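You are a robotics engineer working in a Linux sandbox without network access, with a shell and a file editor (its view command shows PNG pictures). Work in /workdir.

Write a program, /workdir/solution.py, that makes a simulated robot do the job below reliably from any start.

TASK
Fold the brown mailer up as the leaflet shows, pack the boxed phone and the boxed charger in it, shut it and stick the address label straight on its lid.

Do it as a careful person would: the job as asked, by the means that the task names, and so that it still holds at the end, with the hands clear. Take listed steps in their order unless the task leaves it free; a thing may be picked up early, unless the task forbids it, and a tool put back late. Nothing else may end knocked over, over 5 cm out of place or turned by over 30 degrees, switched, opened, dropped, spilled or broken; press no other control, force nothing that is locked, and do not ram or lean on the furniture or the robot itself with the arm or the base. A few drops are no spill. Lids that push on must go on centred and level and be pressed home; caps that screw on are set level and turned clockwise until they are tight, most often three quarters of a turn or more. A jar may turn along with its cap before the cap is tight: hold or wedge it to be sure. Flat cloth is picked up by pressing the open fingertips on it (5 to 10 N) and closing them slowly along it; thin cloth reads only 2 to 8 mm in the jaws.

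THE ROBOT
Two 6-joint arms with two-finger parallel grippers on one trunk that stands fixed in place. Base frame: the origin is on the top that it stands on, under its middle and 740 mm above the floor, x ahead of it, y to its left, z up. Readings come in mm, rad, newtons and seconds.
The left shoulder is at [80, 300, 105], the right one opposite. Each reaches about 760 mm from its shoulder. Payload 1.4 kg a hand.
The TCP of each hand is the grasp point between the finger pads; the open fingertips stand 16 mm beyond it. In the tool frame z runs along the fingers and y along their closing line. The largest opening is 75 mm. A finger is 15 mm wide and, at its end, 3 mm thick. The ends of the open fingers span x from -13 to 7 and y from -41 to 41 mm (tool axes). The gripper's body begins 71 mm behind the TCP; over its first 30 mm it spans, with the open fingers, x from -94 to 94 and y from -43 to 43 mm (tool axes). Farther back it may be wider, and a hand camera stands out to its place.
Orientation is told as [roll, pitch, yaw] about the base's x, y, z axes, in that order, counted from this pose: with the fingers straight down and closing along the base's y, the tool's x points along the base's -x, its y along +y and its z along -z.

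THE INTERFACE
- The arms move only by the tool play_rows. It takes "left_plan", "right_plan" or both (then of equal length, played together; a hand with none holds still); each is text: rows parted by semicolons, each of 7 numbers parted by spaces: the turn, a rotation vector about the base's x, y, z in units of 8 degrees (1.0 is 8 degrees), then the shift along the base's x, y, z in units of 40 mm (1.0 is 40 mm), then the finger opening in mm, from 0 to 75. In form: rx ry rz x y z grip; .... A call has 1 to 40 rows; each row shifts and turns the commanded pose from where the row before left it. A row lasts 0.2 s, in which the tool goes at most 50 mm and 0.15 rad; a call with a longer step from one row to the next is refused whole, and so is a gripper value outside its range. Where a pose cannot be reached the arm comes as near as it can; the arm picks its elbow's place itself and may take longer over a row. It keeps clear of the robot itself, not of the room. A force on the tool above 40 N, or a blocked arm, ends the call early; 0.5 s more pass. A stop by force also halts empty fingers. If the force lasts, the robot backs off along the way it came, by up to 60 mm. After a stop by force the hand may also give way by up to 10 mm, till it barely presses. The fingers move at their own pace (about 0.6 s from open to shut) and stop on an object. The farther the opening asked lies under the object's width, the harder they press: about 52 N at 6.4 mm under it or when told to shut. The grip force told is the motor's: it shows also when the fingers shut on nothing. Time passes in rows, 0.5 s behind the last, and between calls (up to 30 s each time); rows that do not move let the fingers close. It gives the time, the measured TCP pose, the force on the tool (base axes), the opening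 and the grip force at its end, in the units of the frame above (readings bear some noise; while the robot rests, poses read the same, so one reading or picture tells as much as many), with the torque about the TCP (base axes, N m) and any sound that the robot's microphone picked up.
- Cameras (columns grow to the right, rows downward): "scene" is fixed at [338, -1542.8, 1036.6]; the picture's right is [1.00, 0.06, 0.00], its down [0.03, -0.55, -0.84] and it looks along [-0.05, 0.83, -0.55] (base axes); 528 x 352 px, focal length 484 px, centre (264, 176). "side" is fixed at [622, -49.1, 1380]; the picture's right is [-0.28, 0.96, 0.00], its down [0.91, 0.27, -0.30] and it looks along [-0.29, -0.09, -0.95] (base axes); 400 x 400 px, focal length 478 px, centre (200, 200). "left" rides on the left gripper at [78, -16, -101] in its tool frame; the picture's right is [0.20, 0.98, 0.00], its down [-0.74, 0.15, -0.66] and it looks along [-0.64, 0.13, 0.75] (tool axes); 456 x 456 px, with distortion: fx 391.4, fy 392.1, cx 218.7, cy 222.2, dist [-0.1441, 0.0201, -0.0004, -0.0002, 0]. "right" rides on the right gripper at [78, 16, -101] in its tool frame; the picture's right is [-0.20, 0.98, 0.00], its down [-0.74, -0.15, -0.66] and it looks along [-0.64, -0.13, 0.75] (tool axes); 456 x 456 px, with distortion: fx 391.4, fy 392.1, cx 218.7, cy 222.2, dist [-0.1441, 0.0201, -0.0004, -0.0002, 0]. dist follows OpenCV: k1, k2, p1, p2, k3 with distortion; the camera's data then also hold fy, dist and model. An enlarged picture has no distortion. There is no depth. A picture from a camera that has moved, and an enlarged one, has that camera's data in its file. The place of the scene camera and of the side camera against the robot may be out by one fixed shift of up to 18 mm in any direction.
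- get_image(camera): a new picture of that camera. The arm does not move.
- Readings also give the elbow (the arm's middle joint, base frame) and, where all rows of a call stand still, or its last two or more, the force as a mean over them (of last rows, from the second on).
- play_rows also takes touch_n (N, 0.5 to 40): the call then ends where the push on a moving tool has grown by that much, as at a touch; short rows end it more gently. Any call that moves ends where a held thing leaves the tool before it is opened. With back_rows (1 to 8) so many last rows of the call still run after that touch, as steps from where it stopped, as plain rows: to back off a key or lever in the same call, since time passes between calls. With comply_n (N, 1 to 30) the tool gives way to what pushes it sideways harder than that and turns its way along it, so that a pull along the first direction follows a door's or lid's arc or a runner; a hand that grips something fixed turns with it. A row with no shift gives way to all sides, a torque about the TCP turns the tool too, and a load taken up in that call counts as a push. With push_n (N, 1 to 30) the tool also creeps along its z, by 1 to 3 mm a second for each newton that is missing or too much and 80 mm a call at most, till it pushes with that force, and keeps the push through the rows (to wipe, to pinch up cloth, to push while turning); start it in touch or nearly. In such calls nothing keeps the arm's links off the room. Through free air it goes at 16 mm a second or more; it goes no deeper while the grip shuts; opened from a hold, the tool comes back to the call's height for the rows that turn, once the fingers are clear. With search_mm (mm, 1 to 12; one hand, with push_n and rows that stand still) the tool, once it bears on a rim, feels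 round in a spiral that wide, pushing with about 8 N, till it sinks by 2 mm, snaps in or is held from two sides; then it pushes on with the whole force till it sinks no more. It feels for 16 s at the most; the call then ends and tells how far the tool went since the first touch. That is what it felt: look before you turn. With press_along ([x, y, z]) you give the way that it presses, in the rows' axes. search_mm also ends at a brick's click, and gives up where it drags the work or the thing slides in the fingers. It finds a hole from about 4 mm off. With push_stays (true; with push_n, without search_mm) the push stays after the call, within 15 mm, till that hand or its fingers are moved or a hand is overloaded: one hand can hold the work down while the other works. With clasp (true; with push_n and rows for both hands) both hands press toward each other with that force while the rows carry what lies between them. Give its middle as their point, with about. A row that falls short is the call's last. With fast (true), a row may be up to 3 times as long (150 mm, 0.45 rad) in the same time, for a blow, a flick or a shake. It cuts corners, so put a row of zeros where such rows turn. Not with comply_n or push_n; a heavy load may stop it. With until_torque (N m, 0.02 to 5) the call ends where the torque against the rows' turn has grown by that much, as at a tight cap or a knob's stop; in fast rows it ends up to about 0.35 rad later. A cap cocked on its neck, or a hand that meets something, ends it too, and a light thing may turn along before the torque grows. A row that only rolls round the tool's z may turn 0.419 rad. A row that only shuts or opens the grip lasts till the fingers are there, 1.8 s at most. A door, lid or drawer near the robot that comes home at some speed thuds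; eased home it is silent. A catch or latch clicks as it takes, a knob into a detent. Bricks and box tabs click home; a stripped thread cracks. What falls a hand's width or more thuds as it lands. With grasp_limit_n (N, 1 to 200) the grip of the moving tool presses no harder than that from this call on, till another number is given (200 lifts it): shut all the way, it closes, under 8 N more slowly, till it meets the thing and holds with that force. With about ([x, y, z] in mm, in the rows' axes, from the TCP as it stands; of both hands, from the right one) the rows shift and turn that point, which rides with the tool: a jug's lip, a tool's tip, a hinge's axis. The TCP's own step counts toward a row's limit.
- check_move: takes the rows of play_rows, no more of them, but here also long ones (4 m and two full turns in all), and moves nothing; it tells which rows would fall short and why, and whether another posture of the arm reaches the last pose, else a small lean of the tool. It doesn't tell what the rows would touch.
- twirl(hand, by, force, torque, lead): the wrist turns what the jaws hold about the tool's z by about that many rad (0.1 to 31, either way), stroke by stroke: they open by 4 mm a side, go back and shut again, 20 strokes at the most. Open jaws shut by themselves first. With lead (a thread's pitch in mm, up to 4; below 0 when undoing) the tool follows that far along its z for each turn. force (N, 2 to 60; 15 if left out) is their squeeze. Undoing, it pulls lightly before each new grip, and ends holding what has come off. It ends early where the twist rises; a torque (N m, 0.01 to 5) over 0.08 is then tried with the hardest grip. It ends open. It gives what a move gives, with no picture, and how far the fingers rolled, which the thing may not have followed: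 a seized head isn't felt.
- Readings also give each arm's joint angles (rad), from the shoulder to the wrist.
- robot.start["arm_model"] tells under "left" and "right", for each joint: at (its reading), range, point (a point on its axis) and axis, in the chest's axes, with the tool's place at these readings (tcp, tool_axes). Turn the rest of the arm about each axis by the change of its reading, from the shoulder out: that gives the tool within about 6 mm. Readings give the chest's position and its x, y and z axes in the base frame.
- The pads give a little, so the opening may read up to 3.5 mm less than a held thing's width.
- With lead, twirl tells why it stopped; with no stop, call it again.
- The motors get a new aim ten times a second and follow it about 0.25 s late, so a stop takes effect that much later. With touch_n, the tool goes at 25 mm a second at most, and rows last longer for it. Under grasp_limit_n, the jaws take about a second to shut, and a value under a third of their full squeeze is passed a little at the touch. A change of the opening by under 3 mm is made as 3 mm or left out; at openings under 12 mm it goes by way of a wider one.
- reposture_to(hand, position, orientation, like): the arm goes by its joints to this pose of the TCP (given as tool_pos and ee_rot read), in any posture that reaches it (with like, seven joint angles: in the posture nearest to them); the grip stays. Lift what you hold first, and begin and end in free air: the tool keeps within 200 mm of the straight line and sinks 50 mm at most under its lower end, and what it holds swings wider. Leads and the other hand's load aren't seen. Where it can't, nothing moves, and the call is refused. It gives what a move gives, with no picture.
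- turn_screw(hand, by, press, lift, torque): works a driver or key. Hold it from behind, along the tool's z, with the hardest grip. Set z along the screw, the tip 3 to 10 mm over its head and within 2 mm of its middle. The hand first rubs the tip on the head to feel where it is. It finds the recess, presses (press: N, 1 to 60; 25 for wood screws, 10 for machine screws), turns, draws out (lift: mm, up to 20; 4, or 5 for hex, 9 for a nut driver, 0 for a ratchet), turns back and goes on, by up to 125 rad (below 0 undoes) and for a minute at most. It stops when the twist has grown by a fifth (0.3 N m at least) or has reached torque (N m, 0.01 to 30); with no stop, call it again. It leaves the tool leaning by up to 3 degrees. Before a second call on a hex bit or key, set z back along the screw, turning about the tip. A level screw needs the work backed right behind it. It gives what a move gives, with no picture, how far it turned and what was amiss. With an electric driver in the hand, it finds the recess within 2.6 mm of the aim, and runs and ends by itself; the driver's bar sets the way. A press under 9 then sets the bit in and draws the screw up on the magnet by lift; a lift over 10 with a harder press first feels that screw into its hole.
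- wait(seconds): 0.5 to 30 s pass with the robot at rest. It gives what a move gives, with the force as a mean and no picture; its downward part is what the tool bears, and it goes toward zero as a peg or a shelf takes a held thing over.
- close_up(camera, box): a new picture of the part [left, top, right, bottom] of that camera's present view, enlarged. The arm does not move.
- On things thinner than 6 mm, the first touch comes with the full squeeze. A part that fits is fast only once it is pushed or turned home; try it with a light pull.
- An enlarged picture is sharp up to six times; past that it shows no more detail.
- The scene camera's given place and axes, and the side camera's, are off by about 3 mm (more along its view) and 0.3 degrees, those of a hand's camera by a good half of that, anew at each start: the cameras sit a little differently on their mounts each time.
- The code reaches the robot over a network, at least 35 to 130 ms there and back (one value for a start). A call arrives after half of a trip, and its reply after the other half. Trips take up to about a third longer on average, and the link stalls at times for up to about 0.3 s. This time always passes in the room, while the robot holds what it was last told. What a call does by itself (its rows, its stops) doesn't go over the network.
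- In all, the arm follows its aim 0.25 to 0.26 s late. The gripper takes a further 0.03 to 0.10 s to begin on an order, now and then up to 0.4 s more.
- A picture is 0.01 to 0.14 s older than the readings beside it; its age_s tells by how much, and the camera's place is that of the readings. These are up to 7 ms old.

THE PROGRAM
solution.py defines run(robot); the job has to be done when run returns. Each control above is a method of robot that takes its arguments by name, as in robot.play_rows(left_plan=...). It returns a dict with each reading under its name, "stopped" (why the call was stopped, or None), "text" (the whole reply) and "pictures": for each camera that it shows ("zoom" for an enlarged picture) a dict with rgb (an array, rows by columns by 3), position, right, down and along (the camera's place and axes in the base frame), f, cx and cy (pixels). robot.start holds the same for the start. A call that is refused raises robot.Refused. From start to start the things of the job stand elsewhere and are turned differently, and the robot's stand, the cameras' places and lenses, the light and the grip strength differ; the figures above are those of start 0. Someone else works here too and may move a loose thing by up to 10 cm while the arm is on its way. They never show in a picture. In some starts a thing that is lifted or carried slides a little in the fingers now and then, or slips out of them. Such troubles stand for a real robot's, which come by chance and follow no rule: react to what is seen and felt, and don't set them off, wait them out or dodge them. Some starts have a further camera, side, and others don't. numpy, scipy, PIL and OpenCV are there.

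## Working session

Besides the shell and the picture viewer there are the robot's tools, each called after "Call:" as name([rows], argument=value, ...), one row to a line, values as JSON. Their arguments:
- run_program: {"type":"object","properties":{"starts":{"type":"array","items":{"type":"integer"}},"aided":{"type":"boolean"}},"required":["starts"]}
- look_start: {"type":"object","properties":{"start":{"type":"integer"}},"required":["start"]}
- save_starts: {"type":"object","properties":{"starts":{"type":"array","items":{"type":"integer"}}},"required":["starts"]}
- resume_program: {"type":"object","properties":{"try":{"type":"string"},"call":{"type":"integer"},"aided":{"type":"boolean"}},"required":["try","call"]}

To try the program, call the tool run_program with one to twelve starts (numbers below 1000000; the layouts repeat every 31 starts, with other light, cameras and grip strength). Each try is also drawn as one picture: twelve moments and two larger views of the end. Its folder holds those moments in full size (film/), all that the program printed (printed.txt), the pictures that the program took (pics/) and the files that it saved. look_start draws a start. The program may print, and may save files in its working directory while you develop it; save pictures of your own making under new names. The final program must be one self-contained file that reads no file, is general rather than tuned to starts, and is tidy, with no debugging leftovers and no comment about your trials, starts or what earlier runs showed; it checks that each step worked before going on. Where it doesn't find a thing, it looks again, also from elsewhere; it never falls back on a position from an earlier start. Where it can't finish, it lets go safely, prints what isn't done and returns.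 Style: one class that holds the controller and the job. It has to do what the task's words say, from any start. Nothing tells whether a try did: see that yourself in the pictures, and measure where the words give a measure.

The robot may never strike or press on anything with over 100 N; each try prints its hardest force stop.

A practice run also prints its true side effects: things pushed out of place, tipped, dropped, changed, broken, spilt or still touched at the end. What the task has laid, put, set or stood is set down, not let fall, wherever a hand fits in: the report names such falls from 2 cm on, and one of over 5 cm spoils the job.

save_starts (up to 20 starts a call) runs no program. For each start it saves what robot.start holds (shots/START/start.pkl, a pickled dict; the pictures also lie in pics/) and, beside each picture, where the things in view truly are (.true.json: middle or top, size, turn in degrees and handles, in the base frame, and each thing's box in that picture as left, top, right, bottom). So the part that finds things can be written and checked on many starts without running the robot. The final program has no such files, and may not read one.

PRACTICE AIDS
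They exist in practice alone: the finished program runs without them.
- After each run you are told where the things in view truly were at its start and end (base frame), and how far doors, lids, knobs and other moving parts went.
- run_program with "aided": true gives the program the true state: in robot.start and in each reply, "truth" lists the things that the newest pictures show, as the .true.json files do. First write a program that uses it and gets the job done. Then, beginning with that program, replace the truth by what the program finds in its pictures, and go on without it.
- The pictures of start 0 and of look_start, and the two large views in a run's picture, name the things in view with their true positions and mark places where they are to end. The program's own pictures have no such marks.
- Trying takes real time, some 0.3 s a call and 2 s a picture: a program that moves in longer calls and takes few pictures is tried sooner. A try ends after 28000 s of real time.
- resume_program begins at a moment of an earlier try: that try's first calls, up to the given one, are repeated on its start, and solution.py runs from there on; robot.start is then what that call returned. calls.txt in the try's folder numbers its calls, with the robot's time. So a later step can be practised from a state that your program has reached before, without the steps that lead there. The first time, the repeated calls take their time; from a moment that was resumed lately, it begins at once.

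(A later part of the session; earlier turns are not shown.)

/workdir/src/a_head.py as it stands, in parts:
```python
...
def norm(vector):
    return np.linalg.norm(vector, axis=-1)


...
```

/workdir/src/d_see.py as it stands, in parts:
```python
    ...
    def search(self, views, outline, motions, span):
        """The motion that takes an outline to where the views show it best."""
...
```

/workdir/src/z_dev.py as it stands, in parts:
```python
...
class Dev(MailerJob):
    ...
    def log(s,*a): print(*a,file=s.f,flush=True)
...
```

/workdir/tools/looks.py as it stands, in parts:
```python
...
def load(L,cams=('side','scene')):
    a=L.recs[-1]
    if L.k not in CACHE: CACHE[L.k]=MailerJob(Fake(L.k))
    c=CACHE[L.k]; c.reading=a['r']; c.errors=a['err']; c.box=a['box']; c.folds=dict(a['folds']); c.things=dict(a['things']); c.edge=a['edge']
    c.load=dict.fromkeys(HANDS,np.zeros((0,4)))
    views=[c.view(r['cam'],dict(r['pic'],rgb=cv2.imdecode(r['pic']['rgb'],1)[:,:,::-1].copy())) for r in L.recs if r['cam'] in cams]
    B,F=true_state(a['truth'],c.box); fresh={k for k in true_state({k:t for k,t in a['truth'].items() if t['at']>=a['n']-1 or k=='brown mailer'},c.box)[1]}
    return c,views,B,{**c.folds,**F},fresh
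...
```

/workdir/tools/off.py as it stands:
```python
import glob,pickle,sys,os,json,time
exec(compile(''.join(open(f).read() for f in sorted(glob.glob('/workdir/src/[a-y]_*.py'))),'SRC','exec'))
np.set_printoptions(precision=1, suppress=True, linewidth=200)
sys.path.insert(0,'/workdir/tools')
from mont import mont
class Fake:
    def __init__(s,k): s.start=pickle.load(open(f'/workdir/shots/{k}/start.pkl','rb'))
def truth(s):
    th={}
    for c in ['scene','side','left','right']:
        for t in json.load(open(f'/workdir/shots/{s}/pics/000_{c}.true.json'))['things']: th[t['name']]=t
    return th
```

```bash
cd /workdir && cat src/z_dev.py mk.sh dev/y3.py; cat lg.sh; cat tools/sum.py; cat tools/ed.py
```

```text
import pickle, base64, traceback, zlib, time
np.set_printoptions(precision=1, suppress=True, linewidth=200)
SKIP=('left_','right_','time','chest','right joints','left joints','hardest press','stops so far')
NAMES={'front wall':'front','back wall':'back','lid':'lid','tuck flap':'flap'}
for w,s_ in(('left',-1),('right',1)):
    NAMES.update({w+' front ear':('front ear',s_),w+' back ear':('back ear',s_),w+' outer wall':('outer',s_),w+' wall top':('rim',s_),w+' inner wall':('inner',s_)})
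TN={'phone':'boxed phone','charger':'boxed charger','label':'address label','feeder':'label feeder'}
def short(k): return k if isinstance(k,str) else ''.join(w[0] for w in k[0].split())+'+-'[k[1]<0]
def true_state(truth,near):
    m=truth['brown mailer']; y=yaw_of(near); F={}
    for k,t in truth.items():
        if 'now' in t: F[NAMES.get(k) or (('wing',-1 if 'left' in k else 1) if 'left' in k or 'right' in k else 'flap')]=t['now'] or 0.
    return flat_pose(m['centre'][0],m['centre'][1],y+wrap(m['yaw']-90-y,180)),F
def xyy(M): return np.r_[M[:2,3],yaw_of(M)]
class Proxy:
    def __init__(s,robot,dev): s.r,s.d=robot,dev; s.start=robot.start; s.Refused=robot.Refused
    def __getattr__(s,name):
        def call(**k):
            r=getattr(s.r,name)(**k); s.d.n+=1; s.d.note(r); return r
        return call
class Dev(MailerJob):
    def __init__(s,robot):
        s.f=open('log.txt','w'); s.rec=[]; s.n=0; s.truth={}; s.shown=0; s.dry='dry' in vars(type(robot)); robot=Proxy(robot,s)
        if 'STATE' in globals():
            s.__dict__.update(pickle.loads(zlib.decompress(base64.b64decode(STATE)))); s.robot=robot; s.reading=robot.start; s.sheet=s.flat_sheet()
        else: MailerJob.__init__(s,robot)
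        s.note(robot.start)
    def log(s,*a): print(*a,file=s.f,flush=True)
    def at(s): return f"#{s.n} {s.reading['time']:.0f}s"
    def note(s,r):
        for t in r.get('truth',[]) or []: s.truth[t['name'].replace('brown mailer ','')]=dict(t,at=s.n)
    def take(s,r):
        MailerJob.take(s,r)
        extra=[l for l in r['text'].split('\n') if not l.startswith(SKIP) and 'changed by as much' not in l and l.strip()]
        key=re.sub(r'[-\d.]+','',' '.join(extra)); same=key==getattr(s,'key',''); s.key=key
        if extra and not same: s.log('   >>',s.at(),' | '.join(extra).replace(', approached as far as the arm can','').replace('; the commanded pose is now the measured one','').replace(' (the readings are from after the stop)','')[:200])
    def state(s,tag='',hands=HANDS):
        for h in hands:
            R=s.box[:3,:3].T
            s.log(f"{s.at()} {tag} {h[0]} tip{apply(inverse(s.box),s.tip(h))} lag{R@s.lag(h)} F{R@s.force(h)} w{s.opening(h)}")
    def view(s,cam,p):
        s.rec.append(dict(cam=cam,pic=dict(p,rgb=cv2.imencode('.png',p['rgb'][:,:,::-1])[1]),n=s.n,r={k:v for k,v in s.reading.items() if k not in('pictures','text','truth','arm_model')},truth=dict(s.truth),box=s.box,folds=dict(s.folds),things=dict(s.things),edge=s.edge,err=dict(s.errors),wall=s.wall))
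        return MailerJob.view(s,cam,p)
    def angles(s,tag=''):
        if 'brown mailer' not in s.truth: return s.log(f'  E{s.at()}',tag,xyy(s.box),' '.join(f'{short(k)}={v:.0f}' for k,v in s.folds.items() if abs(v)>3))
        B,F=true_state(s.truth,s.box); d=xyy(s.box)-xyy(B); d[2]=wrap(d[2])
        old=getattr(s,'F1',{}); s.F1=dict(F); s.F0=dict(F)
        s.log(f'  T{s.at()}',tag,xyy(B).round(),*['err',d.round()]*bool(norm(d)>2.5),*['TILT',s.truth['brown mailer']['tilt']]*bool(s.truth['brown mailer']['tilt']),' '.join(f"{short(k)}={F[k]:.0f}"+(f'({s.folds[k]-F[k]:+.0f})' if abs(s.folds[k]-F[k])>4.5 else '') for k in HINGES if k in F and max(abs(F[k]-old.get(k,0)),abs(s.folds[k]-F[k])-2)>2.5))
    def misses(s):
        out=[]
        for n,F in s.things.items():
            T=s.truth.get(TN.get(n))
            if T and n!='feeder': out.append(f"{n} {np.r_[F[:2,3]-T['centre'][:2],wrap(yaw_of(F)-T['yaw']+90*(n=='label'),180)]}")
        return ' '.join(out)
    def mark(s,name):
        s.wait(0.5)
        st={k:v for k,v in s.__dict__.items() if k not in('robot','f','rec','reading','shown','sheet','dry')}
        st['cameras']={k:dict(v,rgb=np.zeros(v['rgb'].shape,np.uint8)) for k,v in s.cameras.items()}
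        open(f'mark_{name}.txt','w').write(f'{s.n}\n'+base64.b64encode(zlib.compress(pickle.dumps(st))).decode())
    def sync(s,things=()):
        s.box,F=true_state(s.truth,s.box); s.folds.update(F)
        for n in things:
            x=s.truth.get(TN[n])
            if x: s.things[n]=flat_pose(*x['centre'][:2],x['yaw']-90*(n=='label')+90*(n!='label' and x['size'][1]>x['size'][0]))
            if n=='label': s.things['feeder']=s.things['label']@shift((-LABEL_ON_FEEDER,0,0))
    def survey(s):
        if s.box is not None: return
        MailerJob.survey(s); s.angles('survey'); s.log('  edge',round(s.edge),'wall',round(s.wall),s.misses())
        if CHEAT: s.sync(LOOKS)
    def look(s):
        MailerJob.look(s); s.angles()
        if CHEAT: s.sync()
    def look_at(s,name,hand):
        MailerJob.look_at(s,name,hand); s.log('  at',s.misses())
        if CHEAT: s.sync([name])
    def carry(s,grips,boxes):
        s.log(s.at(),'carry',*[f'{h[0]}{apply(g,TIP).round()}' for h,g in grips.items()],'to',xyy(boxes[-1]).round()); return MailerJob.carry(s,grips,boxes)
    def peek(s,tag,hand):
        s.zoom('side',s.mailer_points()[::6]) if getattr(s,'where','')!='label' else [s.zoom(k,s.tip(hand)[None],90) for k in ('side','scene')]; R=s.box[:3,:3].T
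        s.log(f"   {s.at()} {tag} {hand[0]}{apply(inverse(s.box),s.tip(hand)).round()} lag{(R@s.lag(hand)).round()} F{(R@s.force(hand)).round()} w{s.opening(hand):.0f}",s.changes())
    def changes(s):
        if 'brown mailer' not in s.truth: return ''
        B,F=true_state(s.truth,s.box); old=getattr(s,'F0',{}); d=xyy(inverse(s.box)@B); out=[f'box{d.round()}']*bool(norm(d)>2.5)+[f'{short(k)}={v:.0f}' for k,v in F.items() if abs(v-old.get(k,0))>1.5]
        s.F0={**old,**{k:v for k,v in F.items() if abs(v-old.get(k,0))>1.5}}
        if getattr(s,'where','')=='label': t=s.truth['address label']; out.append(f"L{apply(inverse(B),t['centre']).round()} {wrap(t['yaw']-90-yaw_of(B),180):.0f} t{t['tilt']}")
        return ' '.join(out+['TILT']*bool(s.truth['brown mailer']['tilt']))
    def set_hold(s,task):
        MailerJob.set_hold(s,task); h=OTHER[task.hand]; d=rotate(inverse(s.box),s.tip(h)-apply(task.hold,TIP))
        if norm(d[:2])>3.5: s.peek(f'hold skid {d.round()}',h)
        if norm(s.force(h))>29 or PEEK: s.log('   hold F',s.force(h))
    def bear(s,*a):
        s.loud=PEEK>1; MailerJob.bear(s,*a); s.loud=False
    def label(s,task):
        s.loud=PEEK>1; s.where='label'; MailerJob.label(s,task); s.peek('label',task.hand); s.where=''
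    def latch(s,task):
        s.loud='latch'; s.trace=[]; s.brief(task.hand); MailerJob.latch(s,task); s.loud=False
        if len(s.trace)>5: s.log('   latch',' | '.join(s.trace))
    def brief(s,hand): s.trace.append(f"{apply(inverse(s.box),s.tip(hand))[1:].round()} F{s.force(hand)[2]:.0f} w{s.opening(hand):.1f}")
    def move(s,hand,*a,**k):
        r=MailerJob.move(s,hand,*a,**k)
        if getattr(s,'loud',0)=='latch':
            s.brief(hand)
            if len(s.trace)%4==3 and 'click' not in s.heard and 'brown mailer' in s.truth: s.zoom('side',s.mailer_points()[::6]); s.trace.append(s.changes()); s.trace[-2:]=[' '.join(s.trace[-2:])]
        elif getattr(s,'loud',0): s.peek('mv',hand)
        return r
    def follow(s,task):
        s.tries+=1; s.loud=False
        if s.tries>TRIES: raise KeyboardInterrupt
        H=task.hold; s.log(s.at(),'do',task.hand[0],f'cost {task.cost:.1f}/{task.way.cost:.1f}',*([] if H is None else ['hold',apply(inverse(task.box)@H,TIP).round(),'z',(inverse(task.box)@H)[:3,2]]))
        for k,at in enumerate(task.way.stops):
            if (at.firm or at.then or s.k in ALL) and (PEEK or s.k in ALL):
                def then(task,old=at.then,k=k):
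                    if old: old(task)
                    s.peek(f's{k}',task.hand)
                task.way.stops[k]=Record(**dict(vars(at),then=then))
        MailerJob.follow(s,task)
    def carry_out(s,step,later):
        if step.done(): return
        s.mark(f'{getattr(s,"k",0)+1:02}'); s.k=getattr(s,'k',0)+1; s.log(f'== {s.k}',step.name,s.at())
        if s.k>LAST: raise KeyboardInterrupt
        s.tries=0; MailerJob.carry_out(s,step,later)
CHEAT=True; PEEK=False; TRIES=9; LAST=99; ALL=()
def exp(c): c.work()
def tb():
    import sys; e=sys.exc_info(); return 'EXC '+repr(e[1])[:200]+' '+'>'.join(f'{f.name}:{f.lineno}' for f in traceback.extract_tb(e[2])[1:])
def run(robot):
    c=Dev(robot); t=time.time()
    try: exp(c)
    except BaseException: c.log(tb())
    finally: c.log('end',c.at(),f'real {time.time()-t:.0f} cpu {time.process_time():.0f}'); pickle.dump(c.rec,open('rec.pkl','wb'))
#!/bin/bash
# mk.sh experiment.py [mark file]
cd /workdir; cat src/[a-y]_*.py src/z_dev.py $1 > solution.py
if [ -n "$2" ]; then echo "STATE='$(tail -1 $2)'" >> solution.py; echo "resume $(dirname $2) call $(head -1 $2)"; fi
python3 -m py_compile solution.py
PEEK=0; TRIES=3
#!/bin/bash
# lg.sh run-prefix [grep pattern]
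for d in /workdir/runs/$1*; do echo "--- $(basename $d)"; cut -c1-${W:-170} $d/log.txt | sed 's/\. / /g; s/\.\]/]/g; s/  */ /g; s/\[ /[/g' | grep -E "${2:-.}"; done
# sum.py RUN [-v]: one line per run; steps that needed no retry are abbreviated
import sys,glob,re
for d in sorted(glob.glob('/workdir/runs/'+sys.argv[1]+'*')):
    L=open(d+'/log.txt').read(); parts=re.split(r'^== ',L,flags=re.M); out=[]
    for p in parts[1:]:
        h=p.split('\n')[0].split(); n=len(re.findall(r's do [lr]',p)); c=len(re.findall(r's carry',p))
        name=''.join(w[:2] for w in h[1:-2] if w not in('the','a','an','in','on','wall'))
        cost=max([float(x) for x in re.findall(r'cost ([\d.]+)',p)]+[0])
        out.append(f"{h[0]}{name}"+'c'*c+(f'x{n}' if n!=1 else '')+(f'${cost:.0f}' if cost>9 else '')+'!'*len(re.findall(r'>>.*(?:stopped|out of reach|blocked|thud)',p)))
    print(d.split('_')[-1],' '.join(o for o in out if not re.fullmatch(r'\d+(rafr|raba|crba|crfr|foea|rosi|fofl|fowi|paph|pach|stla|prlado)c?',o)),'|',*[l[:110] for l in L.split('\n') if l.startswith(('EXC','end','NOT'))])
def ed(path,*pairs):
    p='/workdir/src/'+path; s=open(p).read()
    for a,b in zip(pairs[::2],pairs[1::2]):
        if isinstance(a,tuple):
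            i=s.index(a[0]); j=s.index(a[1],i) if a[1] else len(s); s=s[:i]+b+s[j:]
        else:
            assert s.count(a)>=1,(path,a); s=s.replace(a,b)
    open(p,'w').write(s)
```

```bash
cd /workdir && ls runs | tail -12; ls runs/078_start0; W=200 ./lg.sh 078_start0 | head -120; cat tools/sim.py; cat tools/dry.py
```

```text
078_start3
078_start4
078_start6
078_start7
078_start8
078_start9
079_start3
080_start3
081_start0
082_start9
083_start0
084_start0
calls.txt
film
film.png
log.txt
mark_01.txt
mark_02.txt
mark_03.txt
mark_04.txt
mark_05.txt
mark_06.txt
mark_07.txt
mark_08.txt
mark_09.txt
mark_10.txt
mark_11.txt
mark_12.txt
mark_13.txt
mark_14.txt
mark_15.txt
mark_16.txt
pics
printed.txt
rec.pkl
solution.py
--- 078_start0
 T#47 76s survey [233 -131 -20] 
 edge 414 wall 544 phone [-2 2.3 0.2] charger [-0.1 -0.4 0.7] label [0.1 1.8 -0.7]
== 1 raise the front wall #48 92s
#48 92s carry r[-40 0 8] to [383 -71 -20]
 T#61 129s [345 -94 -19] err [38 20 -2] 
#61 129s do r cost 1.4/0.8 hold [-20 -23 7] z [0.1 -0.2 -1 ]
 T#74 162s [345 -95 -19] front=61
== 2 raise the back wall #75 163s
#75 163s carry r[83 -55 36] to [345 -155 -99]
 T#87 186s [340 -160 -98] err [2 2 1] 
#87 186s do l cost 0.7/0.0 hold [33 0 7] z [-0.2 -0 -1 ]
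 T#101 230s [339 -157 -98] err [1 -3 0] back=50(+12)
== 3 crease the back wall #102 232s
#102 232s do l cost 0.4/0.0 hold [33 -0 7] z [-0.2 -0 -1 ]
 T#121 274s [339 -158 -98] back=90 lid=-28 flap=-1 be+=-40 be-=-42
== 4 crease the front wall #122 276s
#122 276s do r cost 0.5/0.0 hold [-22 -40 7] z [0.1 0.2 -1 ]
 >> #136 314s left hand out of reach: row 7 (row 7: the arm can't take that pose from this posture; short by 11.0 mm and 0.017 rad)
 T#141 325s [340 -153 -97] err [-1 -5 -1] front=96 fe+=-44(+6) fe-=-44(+6)
== 5 fold an ear in #142 329s
#142 329s carry r[63 -55 36] to [325 -123 -157]
 T#151 350s [327 -121 -156] err [-3 -1 -1] front=89(+6) back=86
#151 350s do r cost 0.4/0.0 hold [30 -40 7] z [0 0 -1]
 T#166 398s [328 -120 -156] front=83(+6) fe+=93
== 6 fold an ear in #167 399s
#167 399s do r cost 0.4/0.0 hold [30 -40 7] z [0 0 -1]
 T#184 448s [327 -121 -156] back=83 be+=88
== 7 roll a side wall in #185 449s
#185 449s do r cost 0.6/0.0 hold [30 -40 7] z [0 0 -1]
 >> #204 498s stopped in row 3 (right hand): the held thing left the tool
 >> #215 516s heard: click, click
 T#225 530s [325 -124 -157] err [2 3 1] front=91(-8) back=90(-8) fe+=90 o+=90 r+=80 i+=100
== 8 fold an ear in #226 531s
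#226 531s carry r[66 55 36] to [310 -154 153]
 T#237 553s [308 -152 154] 
#237 553s do l cost 0.6/0.0 hold [10 40 7] z [-0.2 -0.1 -1 ]
 T#254 596s [309 -154 153] fe-=98(-8)
== 9 fold an ear in #255 598s
#255 598s do l cost 0.7/0.0 hold [10 40 7] z [-0.2 -0.1 -1 ]
 T#270 638s [310 -154 153] be-=91
== 10 roll a side wall in #271 639s
#271 639s carry r[67 25 36] to [310 -244 153]
 T#280 661s [308 -242 153] err [1 -3 0] 
#280 661s do l cost 0.5/0.0 hold [30 25 7] z [0 0 -1]
 T#328 751s [307 -240 154] fe-=89(+8) o-=52(+38) r-=54(+27) i-=62(+36)
#328 751s do l cost 0.5/0.0 hold [10 55 7] z [-0.2 -0.1 -1 ]
 T#371 818s [307 -240 154] o-=52(+38) r-=54(+27) i-=63(+36)
#371 818s do l cost 0.5/0.0 hold [30 25 7] z [0 0 -1]
 >> #396 861s heard: click, click
 T#406 878s [306 -237 155] err [1 -3 -1] o-=90 r-=81 i-=99
== 11 fold the flap #407 879s
#407 879s carry r[66 25 36] to [336 -87 155]
 T#416 902s [335 -85 156] 
#416 902s do r cost 0.4/0.0 hold [20 -63 7] z [0 0 -1]
 T#428 950s [338 -85 157] err [-3 0 -1] lid=-32 flap=71
== 12 fold a wing #429 951s
#429 951s do r cost 0.8/0.0 hold [-20 0 7] z [-0.1 0.3 -0.9]
 T#448 997s [342 -87 159] err [-4 2 -2] flap=65(+5) w+=96
== 13 fold a wing #449 998s
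#449 998s carry r[66 55 36] to [342 63 -161]
 T#461 1027s [337 64 -160] 
#461 1027s do l cost 0.8/0.0 hold [-20 0 7] z [-0.3 0.1 -0.9]
 T#481 1072s [338 65 -160] flap=62 w-=98(-6)
== 14 pack the phone #482 1073s
#482 1073s carry l[66 -55 36] to [323 35 -30]
 T#491 1109s [323 34 -30] 
 at phone [0 0 -0] charger [0 0 0] label [0 0 0]
#497 1118s do r cost 0.7/0.7
 T#507 1140s [323 34 -30] 
== 15 pack the charger #508 1141s
 at charger [0 0 0] label [0 0 0]
#515 1151s do r cost 1.0/1.0
 T#526 1175s [323 34 -30] 
== 16 shut the lid #527 1176s
#527 1176s do r cost 4.6/1.2 hold [-70 0 36] z [0.6 0 -0.8]
 T#535 1207s [314 39 -30] err [9 -5 0] lid=22(+17) flap=67
#535 1207s do r cost 4.3/1.2 hold [-70 0 36] z [0.6 0 -0.8]
 T#543 1238s [305 45 -31] err [9 -6 1] lid=25(+14)
#543 1238s do r cost 4.3/1.2 hold [-70 -0 36] z [0.6 -0 -0.8]
 T#551 1268s [292 52 -30] err [13 -7 -1] lid=32(+7) flap=71
EXC RuntimeError('it failed three times') exp:1698>work:1580>carry_out:1696>carry_out:1561>require:312
end #551 1268s real 1840 cpu 85
# planning-only simulation: python3 tools/sim.py K...
exec(open('/workdir/tools/off.py').read())
WALL={0:632,4:728,6:780,13:636,19:540,21:648,30:572,7:480}
def xyy(M): return np.r_[M[:2,3],yaw_of(M)].round()
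class Sim(MailerJob):
    def __init__(s,k):
        super().__init__(Fake(k)); t=truth(k); m=t['brown mailer']; s.k=k; s.out=[]
        s.box=flat_pose(*m['centre'][:2],wrap(m['yaw']-90,180)); s.edge={6:365,15:365,13:398}.get(k,410); s.wall=WALL.get(k,436)
        for n,q,d in(('phone','boxed phone',0),('charger','boxed charger',0),('label','address label',90)):
            x=t[q]; s.things[n]=flat_pose(*x['centre'][:2],x['yaw']-d+90*(n!='label' and x['size'][1]>x['size'][0]))
        s.things['feeder']=s.things['label']@shift((-LABEL_ON_FEEDER,0,0))
    def survey(s): pass
    def look(s): pass
    def carry(s,grips,boxes): s.box=boxes[-1]; s.out.append(f'C{"".join(h[0] for h in grips)}{xyy(s.box)}'); return True
    def follow(s,task):
        if s.name.endswith('down'): s.packed.append('rubbed')
        s.folds.update(task.way.result); s.out.append(f'{s.name}:{task.hand[0]}{task.cost:.0f}'); s.last=task
    def roll(s,side,task): s.follow(task); s.packed.append(side)
    def pack(s,name,task): s.follow(task); s.packed.append(name); del s.things[name]
    def label(s,task): s.follow(task); s.packed.append('label')
    def carry_out(s,step,later):
        s.name=''.join(w[:4] for w in step.name.split() if w not in('the','a','an','in','on','wall'))[-8:]; MailerJob.carry_out(s,step,later)
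if __name__=='__main__':
  for k in map(int,sys.argv[1:]):
    c=Sim(k); t=time.time()
    try: c.work()
    except RuntimeError as e: c.out.append(f'!!{c.name} {e}')
    print(k,f'{time.time()-t:.0f}s',' '.join(c.out).replace('.','').replace('[ ','[').replace('  ',' ').replace('  ',' '),flush=True)
# dry run of solution.py on a perfect, contact-free robot with a perfect job: python3 tools/dry.py START
import sys,os,pickle,json,numpy as np
k=int(sys.argv[1]); G={}; os.makedirs(f'/tmp/dry{k}',exist_ok=True); os.chdir(f'/tmp/dry{k}'); exec(open('/workdir/solution.py').read(),G)
from scipy.spatial.transform import Rotation as Rot
WALL={0:632,4:728,6:780,13:636,19:540,21:648,30:572,7:480}
class Robot:
    dry=1
    class Refused(Exception): pass
    def __init__(s):
        s.start=pickle.load(open(f'/workdir/shots/{k}/start.pkl','rb')); th={}
        for c in ['scene','side','left','right']:
            for t in json.load(open(f'/workdir/shots/{k}/pics/000_{c}.true.json'))['things']: th[t['name']]=t
        s.j=G['MailerJob'](s); s.P={h:s.j.read_pose(h) for h in G['HANDS']}; s.r=dict(s.start,text=''); s.start['truth']=list(th.values())
    def upd(s):
        for h,P in s.P.items():
            q=s.j.solve(h,P)[0]; s.r[h+'_joint angles']=np.insert(q,2,0); s.r[h+'_tool_pos']=P[:3,3].copy(); s.r[h+'_ee_rot']=Rot.from_matrix(P[:3,:3]@G['TOOL_DOWN']).as_euler('xyz')
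    def play_rows(s,left_plan=None,right_plan=None,**kw):
        s.r=dict(s.r)
        for h,p in(('left',left_plan),('right',right_plan)):
            for row in (p.split(';') if p else []):
                v=np.array(row.split(),float); assert np.linalg.norm(v[:3])*8<8.6 and np.linalg.norm(v[3:6])<1.25 and 0<=v[6]<=75,row
                s.P[h]=G['pose'](G['rotation'](v[:3]*8)@s.P[h][:3,:3],s.P[h][:3,3]+v[3:6]*40); s.r[h+'_gripper_width']=v[6]+5*(v[6] in(40,50))
        s.r['time']+=0.5+0.2*len((left_plan or right_plan).split(';')); s.upd(); return s.r
    def check_move(s,**k): return dict(text='ok')
    def wait(s,seconds): s.r['time']+=seconds; return s.r
    def close_up(s,camera,box): return dict(s.r,pictures={'zoom':s.start['pictures'][camera]})
    def get_image(s,camera): return dict(s.r,pictures={camera:s.start['pictures'][camera]})
D=G['Dev']
def survey(s):
    m=s.truth['brown mailer']; s.box=G['flat_pose'](*m['centre'][:2],G['wrap'](m['yaw']-90,180)); s.sync(G['LOOKS']); s.edge={6:365,15:365,13:398}.get(k,410); s.wall=WALL.get(k,436); G['CHEAT']=False; s.truth={}; G['LAST']=99
    s.robot.r.start['truth']=[]; s.robot.r.r.pop('truth',None)
def look(s):
    for h in G['HANDS']: s.park(h,s.mailer_points()[::6])
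S0=D.survey
def both(s):
    if len(sys.argv)>2:
        try: S0(s)
        except RuntimeError as e: s.log('SURVEY',e)
        s.errors={k:v*0 for k,v in s.errors.items()}; s.anchor('left','right')
    survey(s)
D.roll=lambda s,side,task:(s.follow(task),s.packed.append(side)); D.survey=both; D.look=look; D.look_at=lambda *a:None; D.mark=lambda *a:None
G['run'](Robot())
print(''.join(l for l in open('log.txt') if not l.startswith(('  T#','MARK'))))
```

View /workdir/start0/pics/000_side.png

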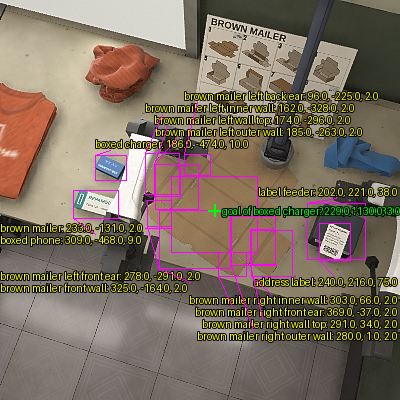

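```bash
cd /workdir && cat > /tmp/mv.py <<'E'
import pickle,glob,numpy as np,re
for d in sorted(glob.glob('/workdir/runs/0[3-9]*')):
    try: R=pickle.load(open(d+'/rec.pkl','rb'))
    except Exception as e: continue
    L=open(d+'/log.txt').read()
    m=re.search(r'T#(\d+) \d+s survey',L); sv=int(m[1]) if m else 0
    last={}
    for r in R:
        for k in ('boxed phone','boxed charger','label feeder','brown mailer'):
            t=r.get('truth',{}).get(k)
            if not t: continue
            c=np.array(t['centre'],float)
            if k in last and np.linalg.norm(c[:2]-last[k][0][:2])>8 and abs(c[2]-last[k][0][2])<1.5 and (k!='brown mailer' or r['n']<=sv):
                print(d[14:],k,'n',last[k][1],'->',t['at'],'t',round(r['r']['time']),(c-last[k][0])[:2],'yaw',t['yaw']-last[k][2])
            last[k]=(c,t['at'],t['yaw'])
E
python3 /tmp/mv.py | head -40; grep -h "heard" runs/0[5-8]*/log.txt | sed 's/.*heard/heard/' | sort | uniq -c; grep -h "left the tool" runs/0[5-8]*/log.txt | wc -l; grep -il "slip\|someone" runs/*/printed.txt runs/*/calls.txt | head
```

```text
030_start13 boxed phone n 261.0 -> 285.8 t 286 [ 11. -20.] yaw 9.0
048_start13 boxed charger n 696.9 -> 727.2 t 727 [ 1. 10.] yaw -16.0
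048_start13 boxed phone n 754.0 -> 760.0 t 760 [-7.  4.] yaw 0.0
048_start13 boxed phone n 760.0 -> 762.6 t 763 [-7.  4.] yaw 0.0
051_start13 boxed phone n 746.0 -> 748.3 t 748 [-23.  22.] yaw -5.0
051_start13 boxed charger n 746.0 -> 748.3 t 748 [-24.  22.] yaw -5.0
052_start13 boxed phone n 766.4 -> 768.3 t 768 [ 7. -7.] yaw 0.0
052_start13 boxed charger n 766.4 -> 768.3 t 768 [ 7. -7.] yaw -1.0
075_start2 boxed phone n 443 -> 447 t 944 [33. 43.] yaw 2.0
075_start2 boxed phone n 482 -> 494 t 1052 [37. 39.] yaw 261.0
075_start2 boxed charger n 482 -> 494 t 1052 [36. 42.] yaw 261.0
075_start2 boxed phone n 495 -> 504 t 1066 [33. 29.] yaw -20.0
075_start2 boxed charger n 495 -> 504 t 1066 [34. 31.] yaw -20.0
078_start0 boxed phone n 526 -> 534 t 1207 [-9.  6.] yaw 0.0
078_start0 boxed charger n 526 -> 534 t 1207 [-9.  5.] yaw 0.0
078_start0 boxed phone n 535 -> 542 t 1238 [-10.   6.] yaw 0.0
078_start0 boxed charger n 535 -> 542 t 1238 [-11.   6.] yaw 0.0
078_start0 boxed phone n 543 -> 550 t 1268 [-12.   7.] yaw 0.0
078_start0 boxed charger n 543 -> 550 t 1268 [-12.   7.] yaw 0.0
078_start3 boxed phone n 456 -> 466 t 1088 [-9. -7.] yaw 1.0
078_start3 boxed charger n 456 -> 466 t 1088 [-9. -7.] yaw 1.0
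078_start6 boxed phone n 448 -> 457 t 1075 [-10.  -9.] yaw 2.0
078_start6 boxed charger n 448 -> 457 t 1075 [-10. -10.] yaw 3.0
078_start7 boxed phone n 445 -> 453 t 1062 [-7.  5.] yaw 0.0
078_start7 boxed charger n 445 -> 453 t 1062 [-8.  4.] yaw -1.0
078_start8 boxed phone n 540 -> 550 t 1334 [-2. 30.] yaw -9.0
078_start8 boxed charger n 540 -> 550 t 1334 [-1. 29.] yaw -9.0
078_start9 boxed phone n 516 -> 523 t 1250 [-9.  5.] yaw -1.0
078_start9 boxed charger n 516 -> 523 t 1250 [-8.  4.] yaw -1.0
078_start9 boxed phone n 524 -> 532 t 1278 [-9.  5.] yaw -1.0
078_start9 boxed charger n 524 -> 532 t 1278 [-9.  6.] yaw -1.0
079_start3 boxed phone n 461 -> 463 t 1069 [13.  3.] yaw 0.0
079_start3 boxed charger n 461 -> 463 t 1069 [13.  3.] yaw 0.0
079_start3 boxed phone n 469 -> 471 t 1076 [-14.  -8.] yaw 2.0
079_start3 boxed charger n 469 -> 471 t 1076 [-13.  -8.] yaw 2.0
     19 heard: click, click
      1 heard: thud, thud
31
```

```bash
cd /workdir && cat vt.sh tools/vt.py tools/looks.py tools/off.py tools/pk.py; ls runs | awk -F_ '{print $1}' | uniq -c | awk '{printf "%s:%s ", $2,$1}'
```

```text
export OMP_NUM_THREADS=1; cd /workdir; python3 tools/vt.py 078_start0 078_start1 078_start3 078_start4 078_start6 078_start8 $1 > /tmp/o1 2>&1 & python3 tools/vt.py 078_start7 078_start9 065 066 067 069 070 $1 > /tmp/o2 2>&1; wait; cat /tmp/o1 /tmp/o2 | cut -c1-170 | sed 's/\. / /g; s/\.\]/]/g; s/  */ /g; s/\[ /[/g; s/_start/_/'
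# vt.py pattern... : run track on recorded looks
exec(open('/workdir/tools/looks.py').read())
cams=('scene',) if 'S' in sys.argv else ('side','scene')
M=[]; prev={}; D=[]; E=[]; T=[]
for L in looks([a for a in sys.argv[1:] if a!='S']):
    c,views,B,F,fresh,touched=prep(L,prev.get(L.run),cams); prior=dict(c.folds); d0=xyy(c.box)-xyy(B); t=time.time(); ok=c.track(views,c.state(),touched); T.append(time.time()-t)
    d,e=report(c,B,F,fresh); prev[L.run]=F; D.append(d); E.append([e[n] for n in HINGES])
    bad=[n for n in HINGES if abs(e[n])>(5.5 if n in('front','back','lid') else 11)]
    M+=[c.quality[1]]
    if not ok or bad or norm(d[:2])>4 or abs(d[2])>1.5: print(L.run,L.n,f'{c.quality[0]} {c.quality[1]:.2f}',d.round(1),*[f"{short(n)}{'*'*(n in touched)}{'?'*(n not in fresh)} {prior[n]:.0f}>{c.folds[n]:.0f}/{F[n]:.0f}"+(f'm{min(c.margins[n],999):.0f}' if n in c.margins else '') for n in bad],'TILT'*bool(L.recs[1]['truth']['brown mailer']['tilt']),flush=True)
D=np.array(D);E=np.array(E); print(len(D),'pose rms',np.sqrt((D**2).mean(0)).round(1),'med',np.median(abs(D),0),'t',np.round(np.mean(T),1)); print(*[f"{short(n)}:{v:.1f}" for n,v in zip(HINGES,np.percentile(abs(E),90,axis=0))])
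print('support',np.percentile(M,[0,2,5,10,50]).round(2).tolist())
# looks(): recorded looks with prior and truth
exec(open('/workdir/tools/off.py').read())
src=open('/workdir/src/z_dev.py').read(); exec(src[src.index('SKIP='):src.index('class Proxy')])
def looks(pats):
    out=[]
    for pat in pats:
      for d in sorted(glob.glob('/workdir/runs/'+pat+'*')):
        try: R=pickle.load(open(d+'/rec.pkl','rb'))
        except Exception: continue
        for a,b in zip(R,R[1:]):
            if a['cam']=='side' and b['cam']=='scene' and b['n']==a['n']+1 and a['things'] and 'brown mailer' in b['truth'] and a['pic']['f']>500 and b['pic']['f']<4200 and norm(a['box']-b['box']).max()<1e-6:
                out.append(Record(run=d.split('/')[-1],k=int(d.split('start')[-1]),n=b['n'],recs=[a,b]))
    return out
CACHE={}
def load(L,cams=('side','scene')):
    a=L.recs[-1]
    if L.k not in CACHE: CACHE[L.k]=MailerJob(Fake(L.k))
    c=CACHE[L.k]; c.reading=a['r']; c.errors=a['err']; c.box=a['box']; c.folds=dict(a['folds']); c.things=dict(a['things']); c.edge=a['edge']
    c.load=dict.fromkeys(HANDS,np.zeros((0,4)))
    views=[c.view(r['cam'],dict(r['pic'],rgb=cv2.imdecode(r['pic']['rgb'],1)[:,:,::-1].copy())) for r in L.recs if r['cam'] in cams]
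    B,F=true_state(a['truth'],c.box); fresh={k for k in true_state({k:t for k,t in a['truth'].items() if t['at']>=a['n']-1 or k=='brown mailer'},c.box)[1]}
    return c,views,B,{**c.folds,**F},fresh
def draw(c,view,box,folds,gain=None):
    im=np.nan_to_num(np.exp(view.colour)-6,nan=60).clip(0,255).astype(np.uint8)[:,:,::-1].copy()
    o=c.mailer_outline(view,box,folds); p=c.project(view,o.points)[0]
    st=np.nanmax(np.nan_to_num(c.contrast(view,o,np.linspace(-1.5,1.5,5),2.0)[0],nan=-9),1)
    for q,s,seen,sh in zip(p,st,o.seen,o.shade):
        if seen and s>-9: cv2.circle(im,tuple(int(v) for v in q),2,((0,255,0) if not sh else (255,255,0)) if s>0.5 else ((0,0,255) if not sh else (255,0,255)),-1)
    return im
def tones(L):
    key=('tone',L.k,L.run[:3]>='078')
    if key not in CACHE:
        run=L.run if pickle.load(open(f'/workdir/runs/{L.run}/rec.pkl','rb'))[0]['n']==0 else sorted(d for d in glob.glob('/workdir/runs/0[67]*_start%d'%L.k) if os.path.exists(d+'/rec.pkl') and d[-12:]<L.run+'~' and os.path.exists(d+'/mark_01.txt') and d.split('/')[-1]<L.run)[-1].split('/')[-1]
        R=pickle.load(open(f'/workdir/runs/{run}/rec.pkl','rb')); j=[i for i,r in enumerate(R) if r['things']][0]; full=[r for r in R[:j] if r['cam'] in('side','scene') and r['pic']['f']<600]
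        V=[]
        for r in full:
            c,v,B,F,_=load(Record(k=L.k,recs=[dict(r,err=R[j]['err'],box=R[j-1]['box'],truth=R[j]['truth'])])); V+=v
        c.tones={}; c.backdrop=[c.learn_tone(v) for v in V]; CACHE[key]=c.tones,c.backdrop
    return CACHE[key]
def row(B,F): return np.r_[xyy(B),[F[n] for n in HINGES]]
def prep(L,prev,cams=('side','scene')):
    T=tones(L); c,views,B,F,fresh=load(L,cams); c.tones,c.backdrop=T
    last=dict(prev) if prev else dict(c.folds)
    c.fast=set(); c.margins={}
    for s in SIDES:
        if F['inner',s]>90 and 77<F['rim',s]<84: c.fast|={'front','back',*[(p,s) for p in('outer','rim','inner','front ear','back ear')]}
    for n in c.fast: c.folds[n]=last[n]={'rim':81,'inner':99}.get(n[0],90)
    c.last_seen=row(c.box,last)
    touched={n for n in HINGES if abs(c.folds[n]-last[n])>3}
    if 'back' in touched: touched|=set(BACK)
    if 'front' in touched: touched|=set(FRONT)
    if 'lid' in touched: touched|=set(LID)
    if touched&set(LID): touched.add('lid')
    for s in SIDES:
        if ('outer',s) in touched: touched|={(p,s) for p in('rim','inner','front ear','back ear')}
    return c,views,B,F,fresh,touched
def report(c,B,F,fresh):
    d=xyy(c.box)-xyy(B); d[2]=wrap(d[2])
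    e={n:c.folds[n]-F[n] for n in HINGES}
    for s in SIDES: e['inner',s]+=e['rim',s]; e['rim',s]=0
    return d,e
import glob,pickle,sys,os,json,time
exec(compile(''.join(open(f).read() for f in sorted(glob.glob('/workdir/src/[a-y]_*.py'))),'SRC','exec'))
np.set_printoptions(precision=1, suppress=True, linewidth=200)
sys.path.insert(0,'/workdir/tools')
from mont import mont
class Fake:
    def __init__(s,k): s.start=pickle.load(open(f'/workdir/shots/{k}/start.pkl','rb'))
def truth(s):
    th={}
    for c in ['scene','side','left','right']:
        for t in json.load(open(f'/workdir/shots/{s}/pics/000_{c}.true.json'))['things']: th[t['name']]=t
    return th
# pk.py RUN n1 n2 ... : montage of the recorded views at these calls
import sys,pickle,glob,cv2
sys.path.insert(0,'/workdir/tools'); from mont import mont
d=glob.glob('/workdir/runs/'+sys.argv[1]+'*')[0]; R=pickle.load(open(d+'/rec.pkl','rb')); ims=[];L=[]
for n in sys.argv[2:]:
    r=min(R,key=lambda r:abs(r['n']-int(n))); ims.append(cv2.imdecode(r['pic']['rgb'],1)); L.append(f"{r['n']} {r['cam']}")
ims=[cv2.resize(i,None,fx=420/i.shape[0],fy=420/i.shape[0],interpolation=cv2.INTER_AREA) for i in ims]
mont(ims,'/workdir/view/a.png',min(3,len(ims)),1.0,L)
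003:1 004:1 005:1 006:1 007:1 008:1 009:1 010:1 011:1 012:1 014:1 015:1 016:1 017:1 018:1 019:1 020:1 021:1 022:1 023:1 024:1 025:1 026:1 027:1 028:1 029:1 030:1 031:1 032:1 033:1 034:1 035:1 036:1 037:1 038:1 039:1 040:1 041:1 042:1 043:1 044:1 045:1 046:1 047:1 048:1 049:1 050:1 051:1 052:1 053:1 054:1 055:1 056:1 057:1 058:1 059:1 060:12 061:1 062:6 063:1 064:3 065:4 066:4 067:1 068:1 069:1 070:1 071:1 072:1 073:1 074:1 075:1 076:1 077:1 078:8 079:1 080:1 081:1 082:1 083:1 084:1 
```

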